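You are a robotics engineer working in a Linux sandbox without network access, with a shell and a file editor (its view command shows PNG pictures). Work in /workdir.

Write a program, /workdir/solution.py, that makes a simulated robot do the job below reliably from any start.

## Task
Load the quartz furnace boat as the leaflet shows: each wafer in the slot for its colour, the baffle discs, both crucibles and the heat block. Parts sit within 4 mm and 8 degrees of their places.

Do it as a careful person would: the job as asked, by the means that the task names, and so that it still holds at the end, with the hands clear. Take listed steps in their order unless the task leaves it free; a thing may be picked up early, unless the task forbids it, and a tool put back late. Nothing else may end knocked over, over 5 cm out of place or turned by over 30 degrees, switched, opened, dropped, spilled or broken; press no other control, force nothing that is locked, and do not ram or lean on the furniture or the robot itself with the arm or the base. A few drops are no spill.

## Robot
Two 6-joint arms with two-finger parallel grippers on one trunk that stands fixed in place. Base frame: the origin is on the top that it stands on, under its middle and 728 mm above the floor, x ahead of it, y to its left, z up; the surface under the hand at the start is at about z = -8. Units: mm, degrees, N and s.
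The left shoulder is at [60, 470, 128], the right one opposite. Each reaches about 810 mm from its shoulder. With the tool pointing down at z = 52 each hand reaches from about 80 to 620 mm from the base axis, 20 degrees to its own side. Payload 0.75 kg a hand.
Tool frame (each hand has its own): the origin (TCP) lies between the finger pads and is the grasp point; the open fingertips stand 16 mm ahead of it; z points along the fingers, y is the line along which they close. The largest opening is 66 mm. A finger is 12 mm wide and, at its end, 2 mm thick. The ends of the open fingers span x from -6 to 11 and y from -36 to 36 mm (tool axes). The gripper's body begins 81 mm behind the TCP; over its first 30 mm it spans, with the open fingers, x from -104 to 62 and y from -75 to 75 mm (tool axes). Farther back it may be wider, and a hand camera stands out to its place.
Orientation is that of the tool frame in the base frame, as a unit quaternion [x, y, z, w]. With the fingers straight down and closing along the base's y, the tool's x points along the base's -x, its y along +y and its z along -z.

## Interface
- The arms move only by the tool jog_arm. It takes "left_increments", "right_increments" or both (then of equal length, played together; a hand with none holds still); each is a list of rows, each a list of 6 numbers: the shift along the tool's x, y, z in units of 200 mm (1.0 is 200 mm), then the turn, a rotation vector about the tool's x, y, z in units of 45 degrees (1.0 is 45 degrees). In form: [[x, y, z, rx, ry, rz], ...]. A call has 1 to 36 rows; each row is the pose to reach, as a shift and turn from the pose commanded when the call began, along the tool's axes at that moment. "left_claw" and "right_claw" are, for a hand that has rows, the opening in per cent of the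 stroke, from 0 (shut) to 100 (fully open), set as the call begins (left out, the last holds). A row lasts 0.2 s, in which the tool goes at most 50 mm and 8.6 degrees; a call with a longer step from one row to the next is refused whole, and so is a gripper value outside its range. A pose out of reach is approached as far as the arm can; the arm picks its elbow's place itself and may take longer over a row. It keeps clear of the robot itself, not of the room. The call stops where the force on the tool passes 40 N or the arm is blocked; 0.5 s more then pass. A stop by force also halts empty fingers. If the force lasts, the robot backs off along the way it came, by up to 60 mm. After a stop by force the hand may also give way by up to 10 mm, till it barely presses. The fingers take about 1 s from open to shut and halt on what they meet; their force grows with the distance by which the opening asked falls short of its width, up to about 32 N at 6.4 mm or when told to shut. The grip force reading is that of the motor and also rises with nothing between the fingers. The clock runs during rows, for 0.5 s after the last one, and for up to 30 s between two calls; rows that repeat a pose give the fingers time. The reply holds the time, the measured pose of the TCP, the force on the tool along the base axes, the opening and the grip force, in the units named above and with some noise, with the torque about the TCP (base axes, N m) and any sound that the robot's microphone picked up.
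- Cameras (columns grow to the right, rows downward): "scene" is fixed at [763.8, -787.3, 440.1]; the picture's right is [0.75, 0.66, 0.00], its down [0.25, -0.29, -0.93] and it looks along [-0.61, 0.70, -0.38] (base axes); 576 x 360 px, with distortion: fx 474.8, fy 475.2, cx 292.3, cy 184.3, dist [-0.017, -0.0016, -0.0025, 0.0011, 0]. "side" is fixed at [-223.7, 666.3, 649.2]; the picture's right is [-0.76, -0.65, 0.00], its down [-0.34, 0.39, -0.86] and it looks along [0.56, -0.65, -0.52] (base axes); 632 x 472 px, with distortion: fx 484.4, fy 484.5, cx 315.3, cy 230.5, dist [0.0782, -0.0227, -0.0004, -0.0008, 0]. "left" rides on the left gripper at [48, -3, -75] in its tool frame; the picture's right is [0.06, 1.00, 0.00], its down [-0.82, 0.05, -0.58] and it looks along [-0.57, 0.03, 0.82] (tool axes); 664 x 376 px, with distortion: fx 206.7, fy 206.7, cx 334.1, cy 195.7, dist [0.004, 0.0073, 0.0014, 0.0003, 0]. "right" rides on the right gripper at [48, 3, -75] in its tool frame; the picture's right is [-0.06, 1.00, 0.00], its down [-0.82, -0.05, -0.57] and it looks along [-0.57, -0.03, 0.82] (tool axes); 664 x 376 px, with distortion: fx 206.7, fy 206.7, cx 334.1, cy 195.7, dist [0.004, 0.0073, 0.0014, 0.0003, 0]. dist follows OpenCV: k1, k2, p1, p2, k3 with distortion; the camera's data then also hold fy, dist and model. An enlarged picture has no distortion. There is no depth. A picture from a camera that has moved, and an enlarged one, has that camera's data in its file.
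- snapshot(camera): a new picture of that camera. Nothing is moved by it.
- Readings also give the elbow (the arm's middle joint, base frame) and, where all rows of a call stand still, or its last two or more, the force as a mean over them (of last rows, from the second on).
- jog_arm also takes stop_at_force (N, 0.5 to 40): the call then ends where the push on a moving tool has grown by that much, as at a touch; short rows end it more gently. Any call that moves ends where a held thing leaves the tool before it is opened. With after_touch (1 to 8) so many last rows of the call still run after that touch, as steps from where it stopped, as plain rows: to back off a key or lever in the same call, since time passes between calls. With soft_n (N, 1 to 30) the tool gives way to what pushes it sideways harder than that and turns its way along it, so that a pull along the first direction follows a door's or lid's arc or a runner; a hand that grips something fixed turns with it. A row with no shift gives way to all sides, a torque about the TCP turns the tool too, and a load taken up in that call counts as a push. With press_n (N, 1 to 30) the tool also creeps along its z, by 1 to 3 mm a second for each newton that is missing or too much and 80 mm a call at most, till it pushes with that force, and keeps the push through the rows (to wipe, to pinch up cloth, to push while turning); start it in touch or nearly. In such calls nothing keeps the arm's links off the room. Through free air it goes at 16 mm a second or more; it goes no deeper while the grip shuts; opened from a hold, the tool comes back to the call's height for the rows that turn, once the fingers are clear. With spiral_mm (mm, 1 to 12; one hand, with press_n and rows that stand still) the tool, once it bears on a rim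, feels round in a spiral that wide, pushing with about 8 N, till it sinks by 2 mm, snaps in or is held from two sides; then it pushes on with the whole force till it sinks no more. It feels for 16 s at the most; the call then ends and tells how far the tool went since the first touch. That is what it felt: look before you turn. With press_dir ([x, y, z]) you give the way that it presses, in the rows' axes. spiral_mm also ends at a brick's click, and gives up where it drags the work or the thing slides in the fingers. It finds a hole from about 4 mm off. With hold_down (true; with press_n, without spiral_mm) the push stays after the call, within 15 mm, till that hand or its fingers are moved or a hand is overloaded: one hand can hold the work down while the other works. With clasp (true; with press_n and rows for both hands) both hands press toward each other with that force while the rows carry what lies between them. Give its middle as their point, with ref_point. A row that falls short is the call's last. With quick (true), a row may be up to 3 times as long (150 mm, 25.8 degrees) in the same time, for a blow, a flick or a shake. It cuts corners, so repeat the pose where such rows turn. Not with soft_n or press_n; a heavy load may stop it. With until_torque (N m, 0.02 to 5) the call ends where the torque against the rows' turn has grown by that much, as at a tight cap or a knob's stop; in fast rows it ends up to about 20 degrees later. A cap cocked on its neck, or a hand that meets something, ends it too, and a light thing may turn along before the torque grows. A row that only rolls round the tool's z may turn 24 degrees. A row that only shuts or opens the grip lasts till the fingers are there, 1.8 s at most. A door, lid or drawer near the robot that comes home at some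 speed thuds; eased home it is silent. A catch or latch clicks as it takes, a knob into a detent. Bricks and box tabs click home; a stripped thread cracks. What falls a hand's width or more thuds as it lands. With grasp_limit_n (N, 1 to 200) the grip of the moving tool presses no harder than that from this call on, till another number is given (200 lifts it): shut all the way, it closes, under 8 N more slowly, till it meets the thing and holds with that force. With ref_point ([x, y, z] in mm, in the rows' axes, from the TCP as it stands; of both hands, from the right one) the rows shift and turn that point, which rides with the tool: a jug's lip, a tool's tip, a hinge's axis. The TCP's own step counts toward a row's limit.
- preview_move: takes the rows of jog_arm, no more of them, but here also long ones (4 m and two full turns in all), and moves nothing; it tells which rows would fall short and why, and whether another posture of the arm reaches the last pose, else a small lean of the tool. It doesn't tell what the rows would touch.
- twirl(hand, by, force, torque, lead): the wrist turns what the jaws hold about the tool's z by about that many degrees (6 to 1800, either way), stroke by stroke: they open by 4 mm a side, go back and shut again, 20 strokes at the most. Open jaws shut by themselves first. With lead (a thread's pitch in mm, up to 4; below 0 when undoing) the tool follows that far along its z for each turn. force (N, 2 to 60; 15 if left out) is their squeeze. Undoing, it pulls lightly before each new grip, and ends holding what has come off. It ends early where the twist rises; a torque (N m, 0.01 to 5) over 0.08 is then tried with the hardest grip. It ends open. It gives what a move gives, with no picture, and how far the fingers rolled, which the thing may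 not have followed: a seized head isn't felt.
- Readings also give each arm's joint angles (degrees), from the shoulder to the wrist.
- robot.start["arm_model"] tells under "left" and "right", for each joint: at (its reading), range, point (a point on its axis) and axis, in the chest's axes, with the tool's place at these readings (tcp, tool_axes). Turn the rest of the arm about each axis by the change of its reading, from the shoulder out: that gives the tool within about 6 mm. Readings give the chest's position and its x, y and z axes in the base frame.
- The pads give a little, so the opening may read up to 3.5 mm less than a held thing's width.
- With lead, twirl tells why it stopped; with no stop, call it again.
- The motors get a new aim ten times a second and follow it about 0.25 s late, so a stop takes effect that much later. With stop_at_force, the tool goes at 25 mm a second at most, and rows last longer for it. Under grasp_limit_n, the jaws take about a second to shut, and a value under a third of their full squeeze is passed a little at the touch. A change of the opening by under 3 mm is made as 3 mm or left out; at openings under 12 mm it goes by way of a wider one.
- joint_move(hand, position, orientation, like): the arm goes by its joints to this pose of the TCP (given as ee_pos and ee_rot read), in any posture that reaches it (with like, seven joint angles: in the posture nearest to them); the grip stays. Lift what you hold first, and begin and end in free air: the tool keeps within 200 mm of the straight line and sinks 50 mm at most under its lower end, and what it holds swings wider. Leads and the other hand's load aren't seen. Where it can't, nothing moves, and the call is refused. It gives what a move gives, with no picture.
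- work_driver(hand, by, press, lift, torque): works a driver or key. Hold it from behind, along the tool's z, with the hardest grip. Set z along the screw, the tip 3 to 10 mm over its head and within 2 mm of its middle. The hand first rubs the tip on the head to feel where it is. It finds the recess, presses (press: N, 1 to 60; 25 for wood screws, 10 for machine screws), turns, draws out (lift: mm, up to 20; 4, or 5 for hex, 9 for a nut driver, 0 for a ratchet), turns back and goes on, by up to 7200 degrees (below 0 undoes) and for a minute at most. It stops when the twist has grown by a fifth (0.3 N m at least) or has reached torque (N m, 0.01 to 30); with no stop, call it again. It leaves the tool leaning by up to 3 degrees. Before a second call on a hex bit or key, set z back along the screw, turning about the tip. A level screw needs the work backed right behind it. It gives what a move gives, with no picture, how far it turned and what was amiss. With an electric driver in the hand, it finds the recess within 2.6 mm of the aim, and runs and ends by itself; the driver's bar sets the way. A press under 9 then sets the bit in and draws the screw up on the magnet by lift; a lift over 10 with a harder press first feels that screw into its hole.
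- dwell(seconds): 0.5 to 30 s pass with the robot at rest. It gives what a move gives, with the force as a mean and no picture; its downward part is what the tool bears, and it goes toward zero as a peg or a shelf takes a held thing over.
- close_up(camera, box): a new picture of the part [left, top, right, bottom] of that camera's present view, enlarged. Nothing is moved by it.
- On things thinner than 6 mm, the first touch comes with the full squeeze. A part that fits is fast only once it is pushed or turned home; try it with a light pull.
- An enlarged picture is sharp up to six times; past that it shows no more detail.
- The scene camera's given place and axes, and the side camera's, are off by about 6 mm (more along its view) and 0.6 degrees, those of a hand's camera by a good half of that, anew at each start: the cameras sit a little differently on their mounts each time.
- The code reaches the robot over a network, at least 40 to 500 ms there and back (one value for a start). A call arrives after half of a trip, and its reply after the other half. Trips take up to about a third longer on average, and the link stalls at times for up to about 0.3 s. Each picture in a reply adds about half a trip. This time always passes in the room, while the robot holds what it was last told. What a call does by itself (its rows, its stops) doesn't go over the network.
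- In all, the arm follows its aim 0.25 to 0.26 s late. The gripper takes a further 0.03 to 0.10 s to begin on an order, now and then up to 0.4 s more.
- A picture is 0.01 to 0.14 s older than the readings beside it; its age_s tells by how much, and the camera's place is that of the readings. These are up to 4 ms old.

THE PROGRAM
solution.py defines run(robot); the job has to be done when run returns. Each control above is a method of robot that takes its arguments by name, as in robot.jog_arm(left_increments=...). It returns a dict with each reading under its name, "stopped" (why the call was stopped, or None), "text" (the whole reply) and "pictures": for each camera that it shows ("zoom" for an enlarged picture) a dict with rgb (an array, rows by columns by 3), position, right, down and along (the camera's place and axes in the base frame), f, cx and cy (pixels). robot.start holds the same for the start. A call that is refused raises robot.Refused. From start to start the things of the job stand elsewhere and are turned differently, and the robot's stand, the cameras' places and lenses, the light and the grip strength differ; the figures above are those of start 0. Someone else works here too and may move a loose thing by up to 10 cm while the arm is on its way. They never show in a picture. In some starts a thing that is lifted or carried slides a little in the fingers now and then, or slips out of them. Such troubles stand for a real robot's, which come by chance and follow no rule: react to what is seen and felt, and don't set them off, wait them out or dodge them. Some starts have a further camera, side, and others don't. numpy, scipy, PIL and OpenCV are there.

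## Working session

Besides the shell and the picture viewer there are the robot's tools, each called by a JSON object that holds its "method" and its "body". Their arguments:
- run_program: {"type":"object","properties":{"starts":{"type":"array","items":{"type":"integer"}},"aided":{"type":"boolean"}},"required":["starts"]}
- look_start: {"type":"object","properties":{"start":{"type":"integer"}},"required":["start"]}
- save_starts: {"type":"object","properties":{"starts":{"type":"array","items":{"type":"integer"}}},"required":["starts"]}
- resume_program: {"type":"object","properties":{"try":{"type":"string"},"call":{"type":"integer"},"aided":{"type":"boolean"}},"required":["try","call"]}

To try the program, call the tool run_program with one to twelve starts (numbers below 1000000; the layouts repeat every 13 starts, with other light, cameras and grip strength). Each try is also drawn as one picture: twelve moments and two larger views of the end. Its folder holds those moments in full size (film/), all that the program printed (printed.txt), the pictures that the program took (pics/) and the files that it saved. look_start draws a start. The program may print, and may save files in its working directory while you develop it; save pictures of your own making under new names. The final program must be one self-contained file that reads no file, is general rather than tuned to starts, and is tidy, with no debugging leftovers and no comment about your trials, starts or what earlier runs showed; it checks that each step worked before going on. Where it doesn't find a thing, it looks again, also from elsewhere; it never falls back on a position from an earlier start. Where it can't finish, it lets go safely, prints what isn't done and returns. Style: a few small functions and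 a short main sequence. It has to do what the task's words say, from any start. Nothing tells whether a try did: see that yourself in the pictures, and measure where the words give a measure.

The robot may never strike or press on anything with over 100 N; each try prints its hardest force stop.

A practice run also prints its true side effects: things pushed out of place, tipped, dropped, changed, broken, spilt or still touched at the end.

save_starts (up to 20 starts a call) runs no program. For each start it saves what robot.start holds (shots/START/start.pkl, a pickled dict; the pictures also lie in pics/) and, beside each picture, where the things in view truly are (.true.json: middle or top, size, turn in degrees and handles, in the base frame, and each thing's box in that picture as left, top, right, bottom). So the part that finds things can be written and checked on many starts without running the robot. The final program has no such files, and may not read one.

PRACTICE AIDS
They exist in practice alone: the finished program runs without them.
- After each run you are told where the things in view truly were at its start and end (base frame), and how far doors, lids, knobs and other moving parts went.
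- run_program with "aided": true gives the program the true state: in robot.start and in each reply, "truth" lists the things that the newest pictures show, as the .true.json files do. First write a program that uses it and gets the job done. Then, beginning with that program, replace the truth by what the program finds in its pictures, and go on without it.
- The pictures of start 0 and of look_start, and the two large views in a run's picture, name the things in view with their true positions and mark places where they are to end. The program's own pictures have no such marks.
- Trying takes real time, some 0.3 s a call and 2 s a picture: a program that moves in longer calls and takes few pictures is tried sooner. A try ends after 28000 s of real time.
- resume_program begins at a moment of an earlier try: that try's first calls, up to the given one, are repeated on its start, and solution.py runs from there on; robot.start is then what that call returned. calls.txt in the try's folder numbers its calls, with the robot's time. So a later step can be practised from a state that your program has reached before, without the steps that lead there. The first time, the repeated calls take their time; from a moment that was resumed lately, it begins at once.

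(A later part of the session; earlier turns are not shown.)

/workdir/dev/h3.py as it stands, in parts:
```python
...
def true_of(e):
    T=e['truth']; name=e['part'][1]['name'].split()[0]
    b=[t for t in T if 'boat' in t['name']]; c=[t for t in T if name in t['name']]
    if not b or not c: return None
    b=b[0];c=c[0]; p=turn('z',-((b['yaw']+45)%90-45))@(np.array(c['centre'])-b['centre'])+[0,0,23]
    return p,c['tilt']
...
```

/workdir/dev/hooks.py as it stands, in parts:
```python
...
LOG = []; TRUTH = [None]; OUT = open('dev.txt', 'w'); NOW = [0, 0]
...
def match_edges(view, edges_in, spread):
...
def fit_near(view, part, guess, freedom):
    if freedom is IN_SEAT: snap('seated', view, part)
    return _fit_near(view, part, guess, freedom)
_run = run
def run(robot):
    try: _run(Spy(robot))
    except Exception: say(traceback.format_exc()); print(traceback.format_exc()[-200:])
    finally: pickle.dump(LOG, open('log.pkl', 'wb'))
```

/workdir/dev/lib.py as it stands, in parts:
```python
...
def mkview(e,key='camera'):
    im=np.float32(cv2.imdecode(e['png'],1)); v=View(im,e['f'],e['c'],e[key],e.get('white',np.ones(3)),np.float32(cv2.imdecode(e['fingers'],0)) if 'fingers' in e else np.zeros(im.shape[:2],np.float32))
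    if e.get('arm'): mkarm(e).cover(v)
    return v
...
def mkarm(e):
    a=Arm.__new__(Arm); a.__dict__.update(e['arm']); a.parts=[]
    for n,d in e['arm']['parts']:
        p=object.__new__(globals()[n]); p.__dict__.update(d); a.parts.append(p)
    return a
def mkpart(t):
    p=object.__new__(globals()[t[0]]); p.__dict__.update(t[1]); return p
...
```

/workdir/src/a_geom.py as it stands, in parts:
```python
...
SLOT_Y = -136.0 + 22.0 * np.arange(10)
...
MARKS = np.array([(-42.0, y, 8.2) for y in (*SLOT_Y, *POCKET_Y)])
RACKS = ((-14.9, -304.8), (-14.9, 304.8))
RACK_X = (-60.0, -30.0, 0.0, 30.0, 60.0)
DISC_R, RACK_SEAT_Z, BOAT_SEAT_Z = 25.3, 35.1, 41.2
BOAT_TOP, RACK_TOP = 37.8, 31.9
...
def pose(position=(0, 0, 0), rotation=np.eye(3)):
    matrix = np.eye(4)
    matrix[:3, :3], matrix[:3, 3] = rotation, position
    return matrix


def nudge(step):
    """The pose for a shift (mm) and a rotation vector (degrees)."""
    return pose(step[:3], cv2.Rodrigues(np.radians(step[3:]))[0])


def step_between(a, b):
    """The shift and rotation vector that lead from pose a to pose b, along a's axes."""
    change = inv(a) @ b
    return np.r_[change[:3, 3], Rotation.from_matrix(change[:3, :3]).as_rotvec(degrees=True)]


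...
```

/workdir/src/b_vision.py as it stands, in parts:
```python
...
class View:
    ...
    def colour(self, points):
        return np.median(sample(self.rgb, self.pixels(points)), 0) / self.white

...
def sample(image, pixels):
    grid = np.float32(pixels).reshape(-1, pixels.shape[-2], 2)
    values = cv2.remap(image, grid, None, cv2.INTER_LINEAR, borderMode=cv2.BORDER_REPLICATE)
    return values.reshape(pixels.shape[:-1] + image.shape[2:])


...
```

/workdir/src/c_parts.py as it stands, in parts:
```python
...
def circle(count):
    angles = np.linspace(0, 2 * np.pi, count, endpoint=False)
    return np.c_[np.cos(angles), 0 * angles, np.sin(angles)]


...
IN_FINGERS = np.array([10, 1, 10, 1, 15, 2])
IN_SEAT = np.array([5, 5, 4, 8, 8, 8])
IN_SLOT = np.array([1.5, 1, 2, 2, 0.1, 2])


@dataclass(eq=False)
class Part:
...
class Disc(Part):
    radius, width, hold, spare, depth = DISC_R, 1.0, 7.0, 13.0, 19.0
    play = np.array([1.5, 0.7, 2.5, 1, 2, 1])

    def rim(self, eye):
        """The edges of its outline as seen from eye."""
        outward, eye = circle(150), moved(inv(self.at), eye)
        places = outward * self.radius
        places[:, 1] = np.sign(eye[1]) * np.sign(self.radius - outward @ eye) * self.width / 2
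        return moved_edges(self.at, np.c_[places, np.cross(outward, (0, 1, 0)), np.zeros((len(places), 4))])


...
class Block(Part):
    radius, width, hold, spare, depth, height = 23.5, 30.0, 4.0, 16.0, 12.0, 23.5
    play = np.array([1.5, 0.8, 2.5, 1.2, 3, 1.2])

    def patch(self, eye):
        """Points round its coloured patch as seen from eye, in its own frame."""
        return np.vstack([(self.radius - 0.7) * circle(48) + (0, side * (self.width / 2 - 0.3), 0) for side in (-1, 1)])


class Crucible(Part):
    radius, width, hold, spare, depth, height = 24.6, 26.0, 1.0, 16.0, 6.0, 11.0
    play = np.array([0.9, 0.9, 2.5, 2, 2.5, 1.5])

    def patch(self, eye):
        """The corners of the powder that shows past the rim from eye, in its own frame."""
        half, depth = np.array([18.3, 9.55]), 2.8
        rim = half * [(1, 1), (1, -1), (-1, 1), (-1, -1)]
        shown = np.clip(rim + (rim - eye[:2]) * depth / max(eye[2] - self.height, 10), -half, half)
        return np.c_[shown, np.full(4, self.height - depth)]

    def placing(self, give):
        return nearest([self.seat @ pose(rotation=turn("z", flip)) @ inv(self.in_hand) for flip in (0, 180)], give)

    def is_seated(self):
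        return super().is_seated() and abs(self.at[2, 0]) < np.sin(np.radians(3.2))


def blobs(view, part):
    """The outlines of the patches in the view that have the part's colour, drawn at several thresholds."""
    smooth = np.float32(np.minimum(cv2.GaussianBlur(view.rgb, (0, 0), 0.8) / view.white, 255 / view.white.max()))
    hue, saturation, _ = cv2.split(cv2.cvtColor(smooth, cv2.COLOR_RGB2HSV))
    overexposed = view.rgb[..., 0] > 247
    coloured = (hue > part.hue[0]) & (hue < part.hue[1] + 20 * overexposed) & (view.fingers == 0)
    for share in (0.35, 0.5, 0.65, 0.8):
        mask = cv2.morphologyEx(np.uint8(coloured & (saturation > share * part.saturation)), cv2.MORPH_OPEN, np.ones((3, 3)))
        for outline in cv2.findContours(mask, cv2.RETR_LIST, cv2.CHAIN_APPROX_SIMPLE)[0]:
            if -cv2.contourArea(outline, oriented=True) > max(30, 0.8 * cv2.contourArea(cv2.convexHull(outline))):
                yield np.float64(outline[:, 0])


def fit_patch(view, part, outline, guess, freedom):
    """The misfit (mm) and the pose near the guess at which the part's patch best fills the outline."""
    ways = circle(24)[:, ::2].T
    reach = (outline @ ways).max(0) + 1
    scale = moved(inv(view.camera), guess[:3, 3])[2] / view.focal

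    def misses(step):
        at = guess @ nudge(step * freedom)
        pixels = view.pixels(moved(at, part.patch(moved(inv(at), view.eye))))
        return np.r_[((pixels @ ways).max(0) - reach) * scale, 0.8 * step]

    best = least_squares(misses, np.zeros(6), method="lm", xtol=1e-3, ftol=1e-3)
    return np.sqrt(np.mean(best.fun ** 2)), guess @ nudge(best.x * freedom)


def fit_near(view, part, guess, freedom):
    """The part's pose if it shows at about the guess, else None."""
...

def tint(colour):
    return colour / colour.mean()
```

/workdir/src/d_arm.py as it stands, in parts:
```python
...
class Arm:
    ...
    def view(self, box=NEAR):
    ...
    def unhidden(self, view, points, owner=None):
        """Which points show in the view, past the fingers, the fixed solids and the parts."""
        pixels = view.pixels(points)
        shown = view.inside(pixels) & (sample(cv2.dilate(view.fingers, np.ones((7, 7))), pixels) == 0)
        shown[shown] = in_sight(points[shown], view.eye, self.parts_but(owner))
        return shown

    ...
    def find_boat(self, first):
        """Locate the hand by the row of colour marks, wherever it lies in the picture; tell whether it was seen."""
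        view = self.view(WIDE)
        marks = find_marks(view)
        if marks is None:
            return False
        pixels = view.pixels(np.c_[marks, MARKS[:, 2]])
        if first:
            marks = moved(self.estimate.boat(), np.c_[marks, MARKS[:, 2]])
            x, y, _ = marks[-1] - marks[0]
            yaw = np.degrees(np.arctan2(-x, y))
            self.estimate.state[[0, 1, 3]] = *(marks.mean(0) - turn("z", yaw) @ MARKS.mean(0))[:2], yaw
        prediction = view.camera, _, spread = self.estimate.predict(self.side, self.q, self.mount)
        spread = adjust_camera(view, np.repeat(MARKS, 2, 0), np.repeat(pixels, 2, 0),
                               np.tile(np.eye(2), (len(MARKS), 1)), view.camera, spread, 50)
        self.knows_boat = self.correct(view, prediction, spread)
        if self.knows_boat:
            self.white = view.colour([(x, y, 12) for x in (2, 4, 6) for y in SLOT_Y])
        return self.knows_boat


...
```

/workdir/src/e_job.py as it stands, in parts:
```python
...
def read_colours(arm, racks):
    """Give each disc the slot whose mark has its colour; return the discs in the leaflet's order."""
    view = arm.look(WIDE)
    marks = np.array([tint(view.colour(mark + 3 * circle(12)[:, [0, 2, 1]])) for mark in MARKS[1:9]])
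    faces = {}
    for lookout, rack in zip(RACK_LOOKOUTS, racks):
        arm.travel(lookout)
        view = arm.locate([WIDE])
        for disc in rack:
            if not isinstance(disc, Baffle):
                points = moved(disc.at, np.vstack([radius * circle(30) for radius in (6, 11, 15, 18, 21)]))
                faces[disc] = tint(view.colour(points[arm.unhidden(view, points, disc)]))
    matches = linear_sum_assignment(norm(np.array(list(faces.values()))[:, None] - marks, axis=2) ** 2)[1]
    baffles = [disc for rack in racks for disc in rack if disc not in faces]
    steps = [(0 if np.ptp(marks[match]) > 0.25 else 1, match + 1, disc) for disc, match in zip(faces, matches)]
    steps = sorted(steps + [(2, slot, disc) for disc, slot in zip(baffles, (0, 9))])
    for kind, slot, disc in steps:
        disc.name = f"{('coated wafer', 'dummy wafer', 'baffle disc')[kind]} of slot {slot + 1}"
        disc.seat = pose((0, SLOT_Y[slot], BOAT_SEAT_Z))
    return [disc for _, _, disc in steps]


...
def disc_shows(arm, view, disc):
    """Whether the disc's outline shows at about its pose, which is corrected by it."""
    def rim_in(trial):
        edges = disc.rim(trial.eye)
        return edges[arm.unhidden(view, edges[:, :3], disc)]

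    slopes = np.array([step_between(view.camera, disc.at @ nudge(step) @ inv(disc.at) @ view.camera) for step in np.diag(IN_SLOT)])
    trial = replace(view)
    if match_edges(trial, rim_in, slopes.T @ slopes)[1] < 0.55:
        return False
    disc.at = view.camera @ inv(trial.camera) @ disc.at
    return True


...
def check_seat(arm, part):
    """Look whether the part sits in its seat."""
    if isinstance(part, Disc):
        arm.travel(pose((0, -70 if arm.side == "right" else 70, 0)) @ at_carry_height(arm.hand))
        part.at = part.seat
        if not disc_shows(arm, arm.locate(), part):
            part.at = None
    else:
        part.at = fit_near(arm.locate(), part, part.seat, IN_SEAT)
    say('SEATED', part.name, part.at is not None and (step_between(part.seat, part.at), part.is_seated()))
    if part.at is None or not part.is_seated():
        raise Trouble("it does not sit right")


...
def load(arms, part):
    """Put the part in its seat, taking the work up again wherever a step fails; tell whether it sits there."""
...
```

View /workdir/dev/a.png

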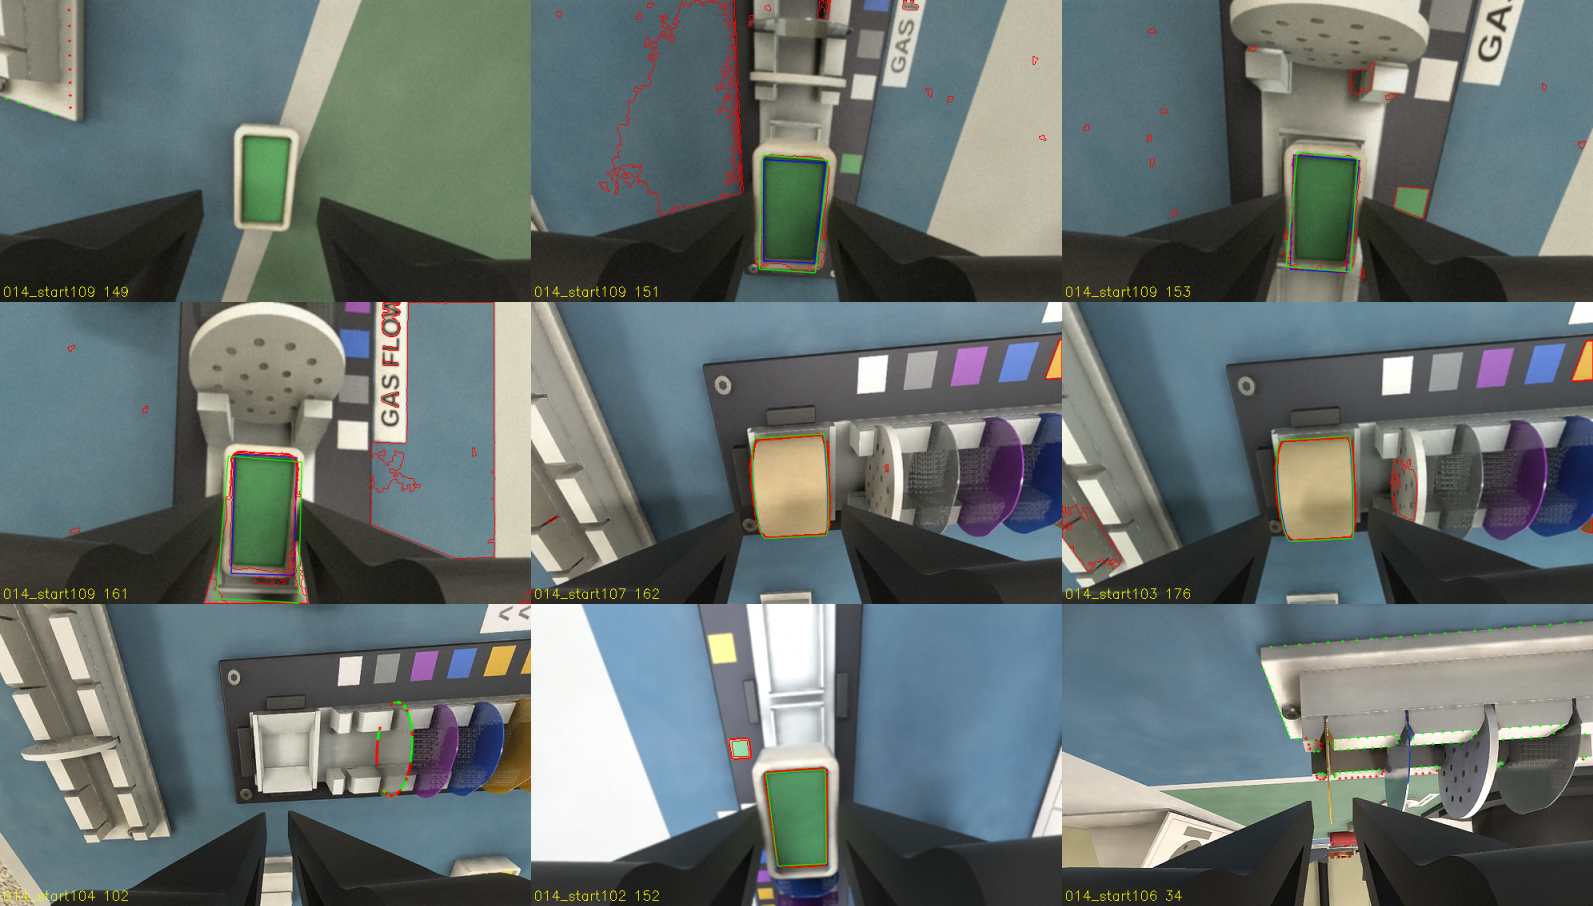

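```bash
cd /workdir && ls runs/014_start102 | head; sed -n 300,306p runs/014_start102/calls.txt | cut -c1-400; grep -h "SEATED.*crucible" runs/014*/dev.txt | cut -c12-120; grep -h "SEATED heat" runs/014*/dev.txt | cut -c12-120; grep -h -B1 -A3 'down.*crucible' runs/014*/dev.txt | grep -v match | grep -v SEATED | grep -v '^--' | sed 's/hold#.*true-est/te/; s/in_hand.*//' | cut -c11- | paste -sd' ' | fold -w 200
```

```text
calls.txt
dev.txt
film
film.png
log.pkl
pics
printed.txt
solution.py
300 533.1 s jog_arm
301 533.3 s close_up
302 535.4 s jog_arm
303 535.6 s close_up
304 536.9 s jog_arm
305 540.4 s jog_arm
306 541.4 s jog_arm
SEATED oxide crucible (array([ 0.17, -0.26,  0.64,  0.01, -1.36,  0.29]), np.True_)
SEATED sulfur crucible (array([-0.6 , -0.43,  1.28, -0.18, -1.25,  0.21]), np.True_)
SEATED oxide crucible (array([-0.47,  0.66, -1.54, -0.1 ,  1.05, -0.3 ]), np.True_)
SEATED sulfur crucible (array([ 0.2 ,  1.17, -1.37,  0.14, -0.86,  0.36]), np.True_)
SEATED oxide crucible (array([-0.74, -0.08,  0.3 ,  1.11, -0.12, -0.15]), np.True_)
SEATED sulfur crucible (array([-0.35, -0.41, -0.56,  0.21, -0.61, -0.01]), np.True_)
SEATED oxide crucible (array([ 0.01,  0.36,  0.21, -0.92, -0.18, -0.17]), np.True_)
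SEATED sulfur crucible (array([-0.1 , -0.44,  1.13, -0.26, -1.14,  0.14]), np.True_)
SEATED oxide crucible (array([ 0.38, -0.42,  0.27, -0.55, -1.32, -0.5 ]), np.True_)
SEATED sulfur crucible (array([ 0.39, -0.83, -0.21, -0.79, -1.18, -0.  ]), np.True_)
SEATED oxide crucible (array([ 0.8 ,  0.29,  0.34,  0.38, -1.28,  0.13]), np.True_)
SEATED sulfur crucible (array([-0.16, -0.1 , -0.6 ,  0.33, -1.27, -0.02]), np.True_)
SEATED oxide crucible (array([-0.57,  0.45, -0.16,  0.01, -1.62,  0.35]), np.True_)
SEATED sulfur crucible (array([ 0.26,  0.03,  0.46,  0.64, -0.61, -0.08]), np.True_)
SEATED oxide crucible (array([-0.86, -0.37,  1.98, -0.02, -0.85,  0.09]), np.True_)
SEATED sulfur crucible (array([ 0.75,  0.05,  0.34,  0.28, -1.24, -0.14]), np.True_)
SEATED oxide crucible (array([ 0.07,  0.32, -0.16,  0.2 , -0.64, -0.11]), np.True_)
SEATED sulfur crucible (array([ 0.04,  0.06, -0.5 , -0.65, -1.36,  0.13]), np.True_)
SEATED oxide crucible (array([ 0.38,  0.33,  0.38, -0.1 , -1.57,  0.36]), np.True_)
SEATED sulfur crucible (array([-0.12,  0.71,  0.98, -0.16, -0.49,  0.73]), np.True_)
SEATED oxide crucible (array([ 0.31, -0.48, -0.28,  0.79, -1.34,  0.  ]), np.True_)
SEATED sulfur crucible (array([-0.34, -0.4 ,  0.83,  0.21, -1.92, -0.08]), np.True_)
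SEATED heat block (array([ 0.38, -0.27, -0.39, -0.03,  0.59, -0.24]), np.True_)
SEATED heat block (array([ 0.13, -0.5 , -0.52,  0.65,  0.12, -0.02]), np.True_)
SEATED heat block (array([ 0.75,  0.9 , -2.02,  7.01, -1.64,  2.14]), np.False_)
SEATED heat block (array([-0.66, -0.69,  1.19, -0.41, -1.14, -0.51]), np.True_)
SEATED heat block (array([ 0.12, -0.31, -0.52, -0.36,  0.24, -0.56]), np.True_)
SEATED heat block (array([ 0.63,  1.41, -2.35, -0.83,  0.38, -0.06]), np.True_)
SEATED heat block (array([ 0.93, -0.06, -2.54,  7.94, -1.26,  2.65]), np.False_)
SEATED heat block (array([ 0.13,  0.75, -0.81, -0.33,  2.2 , -0.87]), np.True_)
SEATED heat block (array([-0.17, -1.4 , -0.08,  0.89,  1.06, -0.38]), np.True_)
SEATED heat block (array([-0.05, -0.05,  0.11,  1.19, -0.44, -0.19]), np.True_)
SEATED heat block (array([-0.48, -0.12,  0.88,  0.31,  0.74, -0.25]), np.True_)
SEATED heat block (array([-0.07, -0.37,  0.26,  0.18,  0.55, -0.37]), np.True_)
 te [-0.6  1.1 -2.1]  down oxide crucible [ 0.4  -0.93  2.14]   te [-0.5  1.5 -1.8]  wiggled [ 0.35 -0.37  1.82]  te [ 0.2  1.7 -0.8]  down sulfur crucible [ 0.57 -0.55  0.77]   PART heat block [154.0
6 -16.23  23.28]  te [-0.4  1.4  3.7]  down oxide crucible [-0.75 -1.34 -2.67]   PART sulfur crucible [115.5  -71.24  11.21]  te [-1.1 -0.7  1.2]  down sulfur crucible [-1.14 -0.14  1.81]   PART heat 
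block [105.3   13.69  23.55]  te [-0.5  0.5 -0.1]  down oxide crucible [ 0.38 -0.48  0.15]   PART sulfur crucible [114.52 137.83  10.62]  te [ 0.5  0.8 -0.4]  down sulfur crucible [ 0.36 -0.84  0.43] 
  PART heat block [ 159.98 -303.42   23.28]  te [0.4 1.  0.3]  down oxide crucible [-0.49  0.1  -0.26]   PART sulfur crucible [118.12   4.17  10.92]  te [-0.6  1.5 -1.1]  down sulfur crucible [ 0.43 -
0.39  1.11]   PART heat block [ -99.72 -151.69   23.3 ]  te [ 0.4 -0.1 -0.9]  down oxide crucible [0.56 0.08 0.9 ]   PART sulfur crucible [67.43 -0.76 10.61]  te [ 0.1  0.1 -1. ]  down sulfur crucible
 [ 0.87 -0.07  1.03]   PART heat block [ 200.96 -182.98   22.03]  te [ 0.1  0.3 -0.9]  down oxide crucible [-0.12 -0.26  1.86]   PART sulfur crucible [139.17 214.57  11.33]  te [-0.2 -0.4  0.8]  down 
sulfur crucible [ 0.19 -0.62  0.17]   PART heat block [-115.21   21.79   23.61]  te [-0.4  0.2  0.5]  down oxide crucible [-0.47 -0.16  1.49]   PART sulfur crucible [101.55 356.87  10.67]  te [ 0.   0
.5 -1.5]  down sulfur crucible [ 0.09 -0.44  1.53]   PART heat block [-147.38  -36.77   23.96]  te [-0.3  0.6 -2.3]  down oxide crucible [-0.33 -0.73  2.34]   te [-1.1  0.4 -2.2]  wiggled [ 0.4  -1.48
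  2.17]  te [-0.8  0.5 -1.5]  down sulfur crucible [ 0.08 -0.21  1.48]   PART heat block [ 150.39 -111.11   23.44]  te [ 0.9 -0.9 -0.5]  down oxide crucible [-0.17  0.04  1.5 ]   PART sulfur crucible 
[65.69 -6.24 10.53]  te [ 1.8 -0.6 -0.5]  down sulfur crucible [-0.14 -0.3   0.54]   PART heat block [-151.58  -47.74   22.98]  te [-0.4  0.8 -1.4]  down oxide crucible [-0.35 -0.73  1.37]   PART sulf
ur crucible [134.97 -86.26  11.61]  te [ 0.1  0.6 -0.9]  down sulfur crucible [-0.81 -0.43  0.94]   PART heat block [  65.61 -123.33   23.74]  te [-1.5 -0.5  0.4]  down oxide crucible [ 0.73  0.63 -0.
42]   PART sulfur crucible [ 75.8  -30.41  11.28]  te [-1.1  0.6 -0.6]  down sulfur crucible [ 0.44 -0.44  0.63]   PART heat block [ 164.92 -386.88   22.73]
```

```bash
cd /workdir && cat > dev/k1.py <<'E'
exec(open('/workdir/dev/lib.py').read())
keepE=[];disc=[];bench=[]
for d in sorted(glob.glob('/workdir/runs/01[34]_*')):
    L=pickle.load(open(d+'/log.pkl','rb')); r=d.split('/')[-1]; done=set()
    for i,e in enumerate(L):
        e['run']=r;e['i']=i
        if e['kind'] in('hold','seated') and e['part'][0] in('Crucible','Block'): keepE.append(e)
        if e['kind']=='match' and not e['arm'] and i>3 and e['f']<400: e['arm']=L[i-1]['arm']; disc.append(e)
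        if e['kind']=='match' and e['arm'] and e['f']<250 and e['arm']['side'] not in done and e['fit']>.6:
            done.add(e['arm']['side']); v=mkview(e); v.white=np.ones(3)
            fl=v.colour([(x, y, 12) for x in (2, 4, 6) for y in SLOT_Y]); ring=3*circle(12)[:,[0,2,1]]
            g=v.colour(np.vstack([MARKS[k]+ring for k in (1,8)])); w=v.colour(np.vstack([MARKS[k]+ring for k in (0,9)]))
            print(r[4:],e['arm']['side'][0],'floor',fl.round(),'grey',g.round(),'fl/g',fl/g,'w/g',w/g)
            grey=g
        if e['kind'] in('hold','seated'): e['grey']=grey
pickle.dump(keepE,open('/workdir/dev/loose.pkl','wb')); pickle.dump(disc,open('/workdir/dev/disc.pkl','wb')); print(len(keepE),len(disc))
E
python3 dev/k1.py
```

```text
start0 r floor [171. 163. 148.] grey [146. 141. 133.] fl/g [1.17 1.16 1.11] w/g [1.69 1.64 1.59]
start0 l floor [173. 166. 154.] grey [143. 139. 132.] fl/g [1.21 1.2  1.16] w/g [1.61 1.57 1.55]
start1 r floor [215. 216. 207.] grey [178. 179. 179.] fl/g [1.2  1.21 1.16] w/g [1.43 1.42 1.42]
start15 r floor [196. 196. 188.] grey [158. 159. 158.] fl/g [1.24 1.23 1.19] w/g [1.6  1.58 1.54]
start15 l floor [201. 207. 202.] grey [163. 169. 171.] fl/g [1.23 1.23 1.18] w/g [1.57 1.51 1.49]
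start19 r floor [198. 204. 202.] grey [171. 176. 182.] fl/g [1.16 1.16 1.11] w/g [1.49 1.45 1.4 ]
start24 r floor [184. 187. 176.] grey [163. 167. 163.] fl/g [1.13 1.12 1.08] w/g [1.57 1.53 1.56]
start25 r floor [159. 160. 154.] grey [131. 135. 134.] fl/g [1.21 1.19 1.15] w/g [1.68 1.63 1.61]
start101 r floor [134. 141. 135.] grey [112. 120. 119.] fl/g [1.2  1.18 1.14] w/g [1.77 1.68 1.63]
start101 l floor [57. 55. 72.] grey [121. 132. 137.] fl/g [0.48 0.42 0.52] w/g [1.69 1.62 1.56]
start102 r floor [163. 169. 171.] grey [151. 157. 167.] fl/g [1.08 1.07 1.02] w/g [1.67 1.6  1.5 ]
start102 l floor [84. 73. 96.] grey [150. 158. 166.] fl/g [0.56 0.46 0.58] w/g [1.69 1.61 1.52]
start103 r floor [160. 165. 160.] grey [137. 143. 142.] fl/g [1.17 1.16 1.13] w/g [1.79 1.73 1.66]
start104 r floor [179. 177. 164.] grey [147. 148. 142.] fl/g [1.22 1.2  1.16] w/g [1.7  1.66 1.63]
start104 l floor [89. 88. 85.] grey [182. 181. 175.] fl/g [0.49 0.49 0.49] w/g [1.4  1.4  1.45]
start105 r floor [184. 192. 183.] grey [150. 158. 156.] fl/g [1.22 1.22 1.17] w/g [1.67 1.6  1.58]
start106 r floor [207. 203. 195.] grey [170. 167. 167.] fl/g [1.22 1.22 1.17] w/g [1.5  1.53 1.5 ]
start106 l floor [102.  88. 100.] grey [172. 171. 172.] fl/g [0.59 0.52 0.58] w/g [1.48 1.49 1.48]
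start107 r floor [183. 182. 173.] grey [164. 162. 160.] fl/g [1.12 1.12 1.08] w/g [1.55 1.56 1.55]
start107 l floor [88. 80. 92.] grey [163. 165. 163.] fl/g [0.54 0.48 0.56] w/g [1.56 1.54 1.54]
start108 r floor [182. 176. 164.] grey [157. 152. 148.] fl/g [1.16 1.16 1.11] w/g [1.61 1.63 1.6 ]
start108 l floor [89. 82. 90.] grey [158. 159. 159.] fl/g [0.56 0.52 0.57] w/g [1.57 1.55 1.53]
start109 r floor [168. 158. 141.] grey [141. 133. 123.] fl/g [1.19 1.19 1.14] w/g [1.76 1.73 1.69]
start109 l floor [89. 64. 81.] grey [156. 154. 144.] fl/g [0.57 0.42 0.56] w/g [1.61 1.61 1.61]
start110 r floor [147. 152. 156.] grey [127. 133. 141.] fl/g [1.16 1.15 1.1 ] w/g [1.77 1.7  1.61]
start111 r floor [155. 155. 154.] grey [135. 136. 140.] fl/g [1.15 1.13 1.1 ] w/g [1.78 1.72 1.64]
start112 r floor [147. 151. 146.] grey [125. 129. 131.] fl/g [1.17 1.17 1.11] w/g [1.78 1.72 1.64]
326 120
```

```bash
cd /workdir && python3 - <<'E'
s=open('src/d_arm.py').read()
s=s.replace("self.white = view.colour([(x, y, 12) for x in (2, 4, 6) for y in SLOT_Y])","self.white = view.colour(np.vstack([on_mark(1), on_mark(8)])) / DUMMY_MARK")
open('src/d_arm.py','w').write(s)
s=open('src/a_geom.py').read()
s=s.replace("RACKS = (","DUMMY_MARK = np.array([0.84, 0.847, 0.881])\nRACKS = (")
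open('src/a_geom.py','w').write(s)
s=open('src/c_parts.py').read()
s=s.replace('''def tint(colour):''','''def on_mark(number):
    return MARKS[number] + 3 * circle(12)[:, [0, 2, 1]]


def tint(colour):''')
open('src/c_parts.py','w').write(s)
s=open('src/e_job.py').read()
s=s.replace("[tint(view.colour(mark + 3 * circle(12)[:, [0, 2, 1]])) for mark in MARKS[1:9]]","[tint(view.colour(on_mark(slot))) for slot in range(1, 9)]")
open('src/e_job.py','w').write(s)
E
cat > dev/k2.py <<'E'
__name__='x'
exec(open('/workdir/dev/h3.py').read())
E=[e for e in pickle.load(open('/workdir/dev/loose.pkl','rb')) if not(e['run']=='014_start109' and e['i']>151)]
def ev():
  for name in ('oxide','sulfur','heat'):
    a=[];bad=[]
    for e in E:
        if not e['part'][1]['name'].startswith(name): continue
        v=mkview(e); v.white=e['grey']/DUMMY_MARK; p=mkpart(e['part']); tr=true_of(e)
        if tr is None or norm((p.at-p.seat)[:2,3])>40: continue
        at=fit_near(v,p,p.seat,IN_SEAT) if e['kind']=='seated' else fit_near(v,p,p.at,IN_FINGERS)
        if at is None: print('none',e['run'],e['i']);continue
        a.append([*(at[:3,3]-tr[0]),np.degrees(np.arcsin(at[2,0])),np.degrees(np.arcsin(at[2,1])),tr[1],e['kind']=='seated'])
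        if abs(a[-1][2])>2.6: bad.append((e['run'][9:],e['i'],round(a[-1][2],1)))
    a=np.array(a); s=a[(a[:,6]==1)&((a[:,5]<2)|(name=='heat'))]
    print(name,a[:,:3].mean(0),a[:,:3].std(0),'seated mean',s[:,2:5].mean(0),'max',abs(s[:,2:5]).max(0),'rim',a[(a[:,6]==1)&(a[:,5]==8),3],' '.join('%s:%d %.1f'%b for b in bad[:9]))
def blobs2(view, part):
    smooth = np.float32(np.minimum(cv2.GaussianBlur(view.rgb, (0, 0), 0.8) / view.white, 255 / view.white.max()))
    hue, saturation, _ = cv2.split(cv2.cvtColor(smooth, cv2.COLOR_RGB2HSV))
    steep=norm(np.gradient(saturation),axis=0) if MODE==0 else norm(np.dstack(np.gradient(smooth/(smooth.mean(2,keepdims=True)+.05),axis=(0,1))),axis=2) if MODE==1 else norm(np.dstack(np.gradient(smooth,axis=(0,1))),axis=2)
    coloured = (hue > part.hue[0]) & (hue < part.hue[1] + 20 * (view.rgb[..., 0] > 247)) & (view.fingers == 0)
    found=[]
    for share in np.arange(.3,.9,.08):
        mask = cv2.morphologyEx(np.uint8(coloured & (saturation > share * part.saturation)), cv2.MORPH_OPEN, np.ones((3, 3)))
        for outline in cv2.findContours(mask, cv2.RETR_LIST, cv2.CHAIN_APPROX_NONE)[0]:
            if -cv2.contourArea(outline, oriented=True) > max(30, 0.8 * cv2.contourArea(cv2.convexHull(outline))):
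                found.append(np.float64(outline[:, 0]))
    found.sort(key=lambda o:-sample(steep,o).mean()); kept=[]
    for o in found:
        if not any(cv2.pointPolygonTest(np.float32(k),o.mean(0),False)>0 for k in kept): kept.append(o)
    return kept
ev()
blobs=blobs2
for MODE in (0,1,2): print(MODE); ev()
E
time python3 dev/k2.py
```

```text
oxide [ 0.16 -0.23 -0.38] [0.59 0.65 1.38] seated mean [-0.02  0.66  0.34] max [1.76 1.53 1.62] rim [-6.02 -5.32] 0:16 -3.3 15:25 -2.8 19:25 -3.0 24:15 -2.8 24:19 -4.0 24:23 -3.0 24:25 -2.9 102:154 -3.9 102:156 -4.6
sulfur [ 0.13 -0.4   0.34] [0.84 0.73 0.91] seated mean [ 0.07  0.84 -0.07] max [1.   1.92 1.15] rim [-6.23] 
heat [-0.15 -0.07 -0.73] [0.78 0.55 1.02] seated mean [ 0.48 -0.14  0.48] max [2.77 1.62 7.94] rim [1.46] 1:51 2.8
0
oxide [ 0.21 -0.12  0.31] [0.62 0.64 0.84] seated mean [0.49 1.02 0.03] max [1.76 2.42 1.24] rim [-4.4  -5.43] 
sulfur [ 0.09 -1.03  1.61] [0.85 0.7  0.7 ] seated mean [1.71 1.67 0.18] max [2.97 2.48 1.09] rim [-4.45] 105:153 2.7 105:155 3.1 107:150 2.6 108:180 2.8 110:160 2.8 111:166 3.0
heat [-0.84 -0.01  0.53] [0.77 0.56 0.85] seated mean [ 1.94 -0.05 -0.39] max [ 3.67  2.04 13.67] rim [0.21] 1:51 3.1 19:53 3.7
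1
oxide [ 0.21 -0.14  0.32] [0.62 0.65 0.86] seated mean [0.5  1.02 0.06] max [1.74 2.42 1.24] rim [-4.4  -5.43] 
sulfur [ 0.1  -0.92  1.38] [0.86 0.71 0.78] seated mean [ 1.35  1.43 -0.  ] max [2.42 2.11 0.8 ] rim [-4.96] 105:153 2.7 105:155 3.1 108:180 2.8 110:160 2.8
heat [-0.82 -0.02  0.51] [0.77 0.57 0.83] seated mean [ 1.85 -0.24 -0.55] max [ 3.67  2.04 13.67] rim [0.21] 1:51 2.7 19:53 3.7
2
oxide [ 0.21 -0.12  0.34] [0.62 0.66 0.87] seated mean [0.51 1.09 0.04] max [1.76 2.63 1.24] rim [-4.4  -4.64] 
sulfur [ 0.05 -1.4   2.48] [0.88 0.77 1.03] seated mean [2.7  1.72 0.41] max [4.   3.18 1.8 ] rim [-4.43] 0:47 3.3 1:38 3.1 15:33 2.8 15:35 4.1 15:37 3.5 15:39 3.4 15:41 3.9 25:38 2.6 103:156 2.9
heat [-0.35 -0.06 -0.37] [0.76 0.56 0.92] seated mean [ 0.31 -0.17 -0.25] max [ 2.79  1.98 13.47] rim [0.14] 103:176 -2.8
real	0m36.218s
user	0m32.000s
sys	0m6.143s
```

```bash
cd /workdir && python3 - <<'E'
s=open('src/c_parts.py').read()
a=s.index("def blobs("); b=s.index("def fit_patch(")
s=s[:a]+'''def blobs(view, part):
    """The outlines of the patches in the view that have the part's colour, drawn where it fades most steeply."""
    smooth = np.float32(np.minimum(cv2.GaussianBlur(view.rgb, (0, 0), 0.8) / view.white, 255 / view.white.max()))
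    hue, saturation, _ = cv2.split(cv2.cvtColor(smooth, cv2.COLOR_RGB2HSV))
    overexposed = view.rgb[..., 0] > 247
    coloured = (hue > part.hue[0]) & (hue < part.hue[1] + 20 * overexposed) & (view.fingers == 0)
    outlines = []
    for least in part.saturation * np.arange(0.3, 0.9, 0.08):
        mask = cv2.morphologyEx(np.uint8(coloured & (saturation > least)), cv2.MORPH_OPEN, np.ones((3, 3)))
        outlines += [outline[:, 0] for outline in cv2.findContours(mask, cv2.RETR_LIST, cv2.CHAIN_APPROX_NONE)[0]
                     if -cv2.contourArea(outline, True) > max(30, 0.8 * cv2.contourArea(cv2.convexHull(outline)))]
    steepness, boxes = norm(np.gradient(saturation), axis=0), []
    for outline in sorted(outlines, key=lambda outline: -sample(steepness, outline).mean()):
        box = np.r_[outline.min(0), outline.max(0)]
        if all(abs(box - other).max() > 0.15 * np.ptp(outline, axis=0).max() for other in boxes):
            boxes.append(box)
            yield np.float64(outline)


'''+s[b:]
s=s.replace("np.array([18.3, 9.55]), 2.8","np.array([18.6, 9.6]), 2.8")
s=s.replace("(self.radius - 0.7) * circle(48) + (0, side * (self.width / 2 - 0.3), 0)","(self.radius - 0.4) * circle(48) + (0, side * (self.width / 2 - 0.15), 0)")
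s=s.replace('''IN_SEAT = np.array([5, 5, 4, 8, 8, 8])
IN_SLOT = np.array([1.5, 1, 2, 2, 0.1, 2])
''','''IN_SLOT = np.array([1.5, 1, 2, 2, 0.1, 2])
IN_CRADLE = np.array([5, 5, 4, 1.5, 0.1, 6])
IN_POCKET = np.array([5, 5, 4, 8, 8, 8])
''')
s=s.replace("    play = np.array([1.5, 0.7, 2.5, 1, 2, 1])","    in_seat, play = IN_SLOT, np.array([1.5, 0.7, 2.5, 1, 2, 1])")
s=s.replace("    play = np.array([1.5, 0.8, 2.5, 1.2, 3, 1.2])","    in_seat, play = IN_CRADLE, np.array([1.5, 0.8, 2.5, 1.2, 3, 1.2])")
s=s.replace("    play = np.array([0.9, 0.9, 2.5, 2, 2.5, 1.5])","    in_seat, play = IN_POCKET, np.array([0.9, 0.9, 2.5, 2, 2.5, 1.5])")
open('src/c_parts.py','w').write(s)
s=open('src/e_job.py').read()
s=s.replace("part.seat, IN_SEAT)","part.seat, part.in_seat)")
open('src/e_job.py','w').write(s)
s=open('dev/hooks.py').read()
s=s.replace("freedom is IN_SEAT","freedom is part.in_seat")
s=s.replace("_run = run",'''_jog = Arm.jog; JOGS = []
def jog(arm, commands, opening=None):
    e = dict(side=arm.side, call=NOW[0] + 1, q0=arm.q, c0=arm.commanded, commands=np.array(commands), held=arm.held and arm.held.name, t0=NOW[1])
    try: return _jog(arm, commands, opening)
    finally: JOGS.append(dict(e, q1=arm.q, t1=NOW[1], force=arm.robot.last.get(arm.side + '_ft_force'), posture=arm.posture))
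Arm.jog = jog
_run = run''').replace("finally: pickle.dump(LOG, open('log.pkl', 'wb'))","finally: pickle.dump(LOG, open('log.pkl', 'wb')); pickle.dump(JOGS, open('jogs.pkl', 'wb'))")
open('dev/hooks.py','w').write(s)
s=open('dev/k2.py').read()
s=s[:s.index("def blobs2")].replace("IN_SEAT","p.in_seat")+"ev()\n"
open('dev/k2.py','w').write(s)
E
python3 dev/k2.py
cat > dev/k3.py <<'E'
exec(open('/workdir/dev/lib.py').read())
D=pickle.load(open('/workdir/dev/disc.pkl','rb'))
def fitof(arm,view,disc,zmin):
    def rim_in(trial):
        edges = disc.rim(trial.eye); edges=edges[edges[:,2]>disc.at[2,3]+zmin]
        return edges[arm.unhidden(view, edges[:, :3], disc)]
    slopes = np.array([step_between(view.camera, disc.at @ nudge(step) @ inv(disc.at) @ view.camera) for step in np.diag(IN_SLOT)])
    trial = replace(view); f=match_edges(trial, rim_in, slopes.T @ slopes)[1]
    d=step_between(disc.at,view.camera @ inv(trial.camera) @ disc.at)
    return f,norm(d[:3]),norm(d[3:])
for zmin in (-30,-3):
    pos=[];neg=[]
    for e in D:
        arm=mkarm(e); v=mkview(e,'guess'); j=abs(SLOT_Y-e['edges'][:,1].mean()).argmin()
        occ={k:p for k in range(10) for p in arm.parts if p.at is not None and norm(p.at[:3,3]-(0,SLOT_Y[k],41))<6}
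        pos.append(fitof(arm,v,occ[j],zmin))
        if pos[-1][0]<.7: print('  low',e['run'],e['i'],j,np.array(pos[-1]))
        for k in (j-1,j+1):
            if 0<=k<10 and k not in occ and not (e['run']=='014_start104' and k==1): neg.append(fitof(arm,v,Disc('d',at=pose((0,SLOT_Y[k],BOAT_SEAT_Z))),zmin)[0])
    pos=np.array(pos); print(zmin,'pos',np.sort(pos[:,0])[:8],pos[:,1:].max(0),'neg',len(neg),np.sort(neg)[-8:])
E
python3 dev/k3.py
```

```text
oxide [ 0.21  0.02 -0.32] [0.61 0.6  0.81] seated mean [-0.23  0.13  0.01] max [0.79 1.2  1.21] rim [-5.5  -6.45] 0:16 -2.7
sulfur [ 0.1  -0.75  1.09] [0.85 0.67 0.67] seated mean [1.16 0.6  0.18] max [2.37 1.33 1.11] rim [-5.43] 
heat [-0.31 -0.04 -0.64] [0.76 0.54 0.77] seated mean [ 0.6  -0.    0.01] max [2.12 0.02 2.78] rim [-0.02] 
  low 014_start104 102 1 [0.5  2.64 3.68]
  low 014_start109 101 1 [0.66 2.49 4.22]
  low 014_start112 107 1 [0.68 1.8  0.33]
-30 pos [0.5  0.66 0.68 0.7  0.71 0.74 0.75 0.77] [3.43 4.22] neg 107 [0.45 0.46 0.46 0.46 0.49 0.51 0.52 0.53]
  low 014_start104 24 2 [0.59 2.33 3.33]
  low 014_start104 102 1 [0.59 4.35 3.02]
  low 014_start108 68 5 [0.68 1.18 3.08]
  low 014_start109 22 2 [0.65 3.8  3.55]
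  low 014_start109 101 1 [0.62 4.01 3.61]
  low 014_start111 102 1 [0.64 4.03 2.72]
-3 pos [0.59 0.59 0.62 0.64 0.65 0.68 0.7  0.72] [4.35 3.74] neg 107 [0.46 0.47 0.47 0.49 0.5  0.5  0.5  0.54]
```

```bash
cd /workdir && sed -i 's/^for zmin in (-30,-3):/for zmin,IN_SLOT in ((-30,np.array([.6,.7,.6,1.5,.1,.8])),(-30,np.array([.4,.5,.4,1.,.1,.4]))):/' dev/k3.py && python3 dev/k3.py; grep -h "SEATED.*slot" runs/014*/dev.txt | sed 's/.*array(\[//; s/\]).*//' | grep -v SEATED | python3 -c "
import sys,numpy as np
a=np.array([[float(x) for x in l.split(',')] for l in sys.stdin]); print(np.median(a,0).round(2),(1.48*np.median(abs(a-np.median(a,0)),0)).round(2))"; grep -h ridge runs/014*/dev.txt | awk '{print $4}' | sort -n | head -12 | paste -sd' '; grep -h "hold#" runs/014*/dev.txt | grep -E '\[ ?-?0\. +-?0\. +-?0\. ' | sed 's/.*true-est //' | tr -d '[]' | grep -v None| python3 -c "
import sys,numpy as np
a=np.array([[float(x) for x in l.split()] for l in sys.stdin]); print(len(a),a.mean(0).round(2),a.std(0).round(2),a.min(0),a.max(0))"
```

```text
  low 014_start102 107 1 [0.68 0.35 0.3 ]
  low 014_start104 102 1 [0.69 0.69 0.5 ]
  low 014_start112 107 1 [0.63 0.42 0.45]
-30 pos [0.63 0.68 0.69 0.73 0.73 0.74 0.76 0.77] [1.   2.29] neg 107 [0.38 0.38 0.39 0.4  0.41 0.43 0.47 0.49]
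  low 014_start101 105 1 [0.69 0.14 0.58]
  low 014_start102 107 1 [0.69 0.29 0.27]
  low 014_start104 102 1 [0.7  0.68 0.5 ]
  low 014_start112 107 1 [0.62 0.31 0.45]
-30 pos [0.62 0.69 0.69 0.7  0.71 0.74 0.74 0.74] [0.96 2.17] neg 107 [0.31 0.31 0.32 0.32 0.35 0.35 0.36 0.37]
[ 0.06  0.09 -0.88  0.6   0.   -0.11] [0.15 0.41 0.64 0.47 0.   0.25]
0.09 0.11 0.11 0.11 0.13 0.13 0.13 0.15 0.15 0.16 0.16 0.17
466 [ 0.09 -0.1  -0.18] [0.6  0.46 1.2 ] [-2.3 -1.  -8. ] [2.1 2.4 1.4]
```

```bash
cd /workdir && sed -i 's/^IN_SLOT = .*/IN_SLOT = np.array([0.4, 0.5, 0.5, 1, 0.1, 0.4])/' src/c_parts.py && sed -i 's/25.3, 35.1, 41.2/25.3, 35.1, 40.7/' src/a_geom.py && sed -i 's/slopes)\[1\] < 0.55/slopes)[1] < 0.5/' src/e_job.py && grep -E "hold#.* -([3-9]|[1-9][0-9])\.[0-9 ]\]$" runs/014*/dev.txt | grep -v start109 | cut -c10-150; grep -h -E "^.{0,14}(down|wiggled)" runs/014*/dev.txt | grep -B1 wiggled | cut -c1-120
```

```text
start101/dev.txt:[254 426s] hold#134 [-0. -0.  0. -0.  0. -0.] true-est [-0.7 -0.5 -3.7]
start101/dev.txt:[256 428s] hold#136 [-0. -0.  0.  0.  0. -0.] true-est [-1.1 -0.  -4.4]
start101/dev.txt:[261 432s] hold#138 [ 0.  0. -0.  0.  0. -0.] true-est [-0.8 -0.  -4.2]
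start101/dev.txt:[263 433s] hold#140 [-0.  0.  0.  0.  0. -0.] true-est [-1.2 -0.8 -4.3]
start101/dev.txt:[265 436s] hold#142 [ 0. -0.  0. -0.  0. -0.] true-est [-0.8 -0.2 -3.7]
start101/dev.txt:[267 439s] hold#144 [-0. -0.  0.  0.  0. -0.] true-est [-1.9  0.  -3.6]
start103/dev.txt:[231 446s] hold#119 [ 0.  0. -0.  0. -0.  0.] true-est [-1.2  0.3 -3.9]
start103/dev.txt:[233 449s] hold#121 [-0. -0.  0.  0. -0.  0.] true-est [-0.6 -0.3 -4. ]
start103/dev.txt:[236 451s] hold#123 [ 0. -0.  0.  0.  0. -0.] true-est [-1.   0.2 -4.2]
start103/dev.txt:[238 455s] hold#125 [ 0. -0.  0. -0.  0. -0.] true-est [-0.8 -0.5 -3.7]
start103/dev.txt:[240 458s] hold#127 [ 0. -0.  0. -0. -0. -0.] true-est [-0.9  0.3 -3.6]
start105/dev.txt:[234 436s] hold#125 [ 0. -0.  0.  0.  0.  0.] true-est [-0.4  0.2 -5.2]
start105/dev.txt:[236 438s] hold#127 [ 0.  0.  0. -0.  0.  0.] true-est [-0.3  0.3 -5.2]
start105/dev.txt:[240 442s] hold#129 [ 0.  0.  0. -0.  0. -0.] true-est [-0.3  0.8 -4.5]
start105/dev.txt:[242 445s] hold#131 [-0.  0.  0.  0. -0.  0.] true-est [-0.7  0.7 -4.5]
start105/dev.txt:[244 449s] hold#133 [-0. -0.  0.  0.  0.  0.] true-est [-0.8  0.3 -4.4]
[265 436s] down baffle disc of slot 10 [1.01 0.32 3.53] in_hand [ 1.51 -0.    8.29]
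[267 439s] wiggled [1.16 0.08 3.38]
[299 505s] down oxide crucible [ 0.4  -0.93  2.14] in_hand [ 0.34 -0.    0.58]
[301 508s] wiggled [ 0.35 -0.37  1.82]
--
[357 603s] down heat block [ 0.69 -0.2   2.02] in_hand [-1.13 -0.16  7.95]
[359 606s] wiggled [ 1.83 -0.76 -0.39]
--
[238 455s] down baffle disc of slot 10 [0.85 0.52 3.47] in_hand [-0.03 -0.    7.86]
[240 458s] wiggled [0.97 0.71 3.36]
--
[242 445s] down baffle disc of slot 10 [0.74 0.32 4.27] in_hand [-1.42 -0.    7.46]
[244 449s] wiggled [0.82 0.7  4.2 ]
--
[316 586s] down oxide crucible [-0.33 -0.73  2.34] in_hand [ 0.53  0.02 -0.76]
[318 589s] wiggled [ 0.4  -1.48  2.17]
--
[192 405s] down dummy wafer of slot 2 [0.15 0.79 7.19] in_hand [ 0.82 -0.    7.54]
[194 409s] wiggled [2.35 0.59 5.47]
--
[270 459s] down baffle disc of slot 10 [0.23 0.13 2.38] in_hand [ 1.08 -0.    6.44]
[272 462s] wiggled [0.52 0.88 0.84]
```

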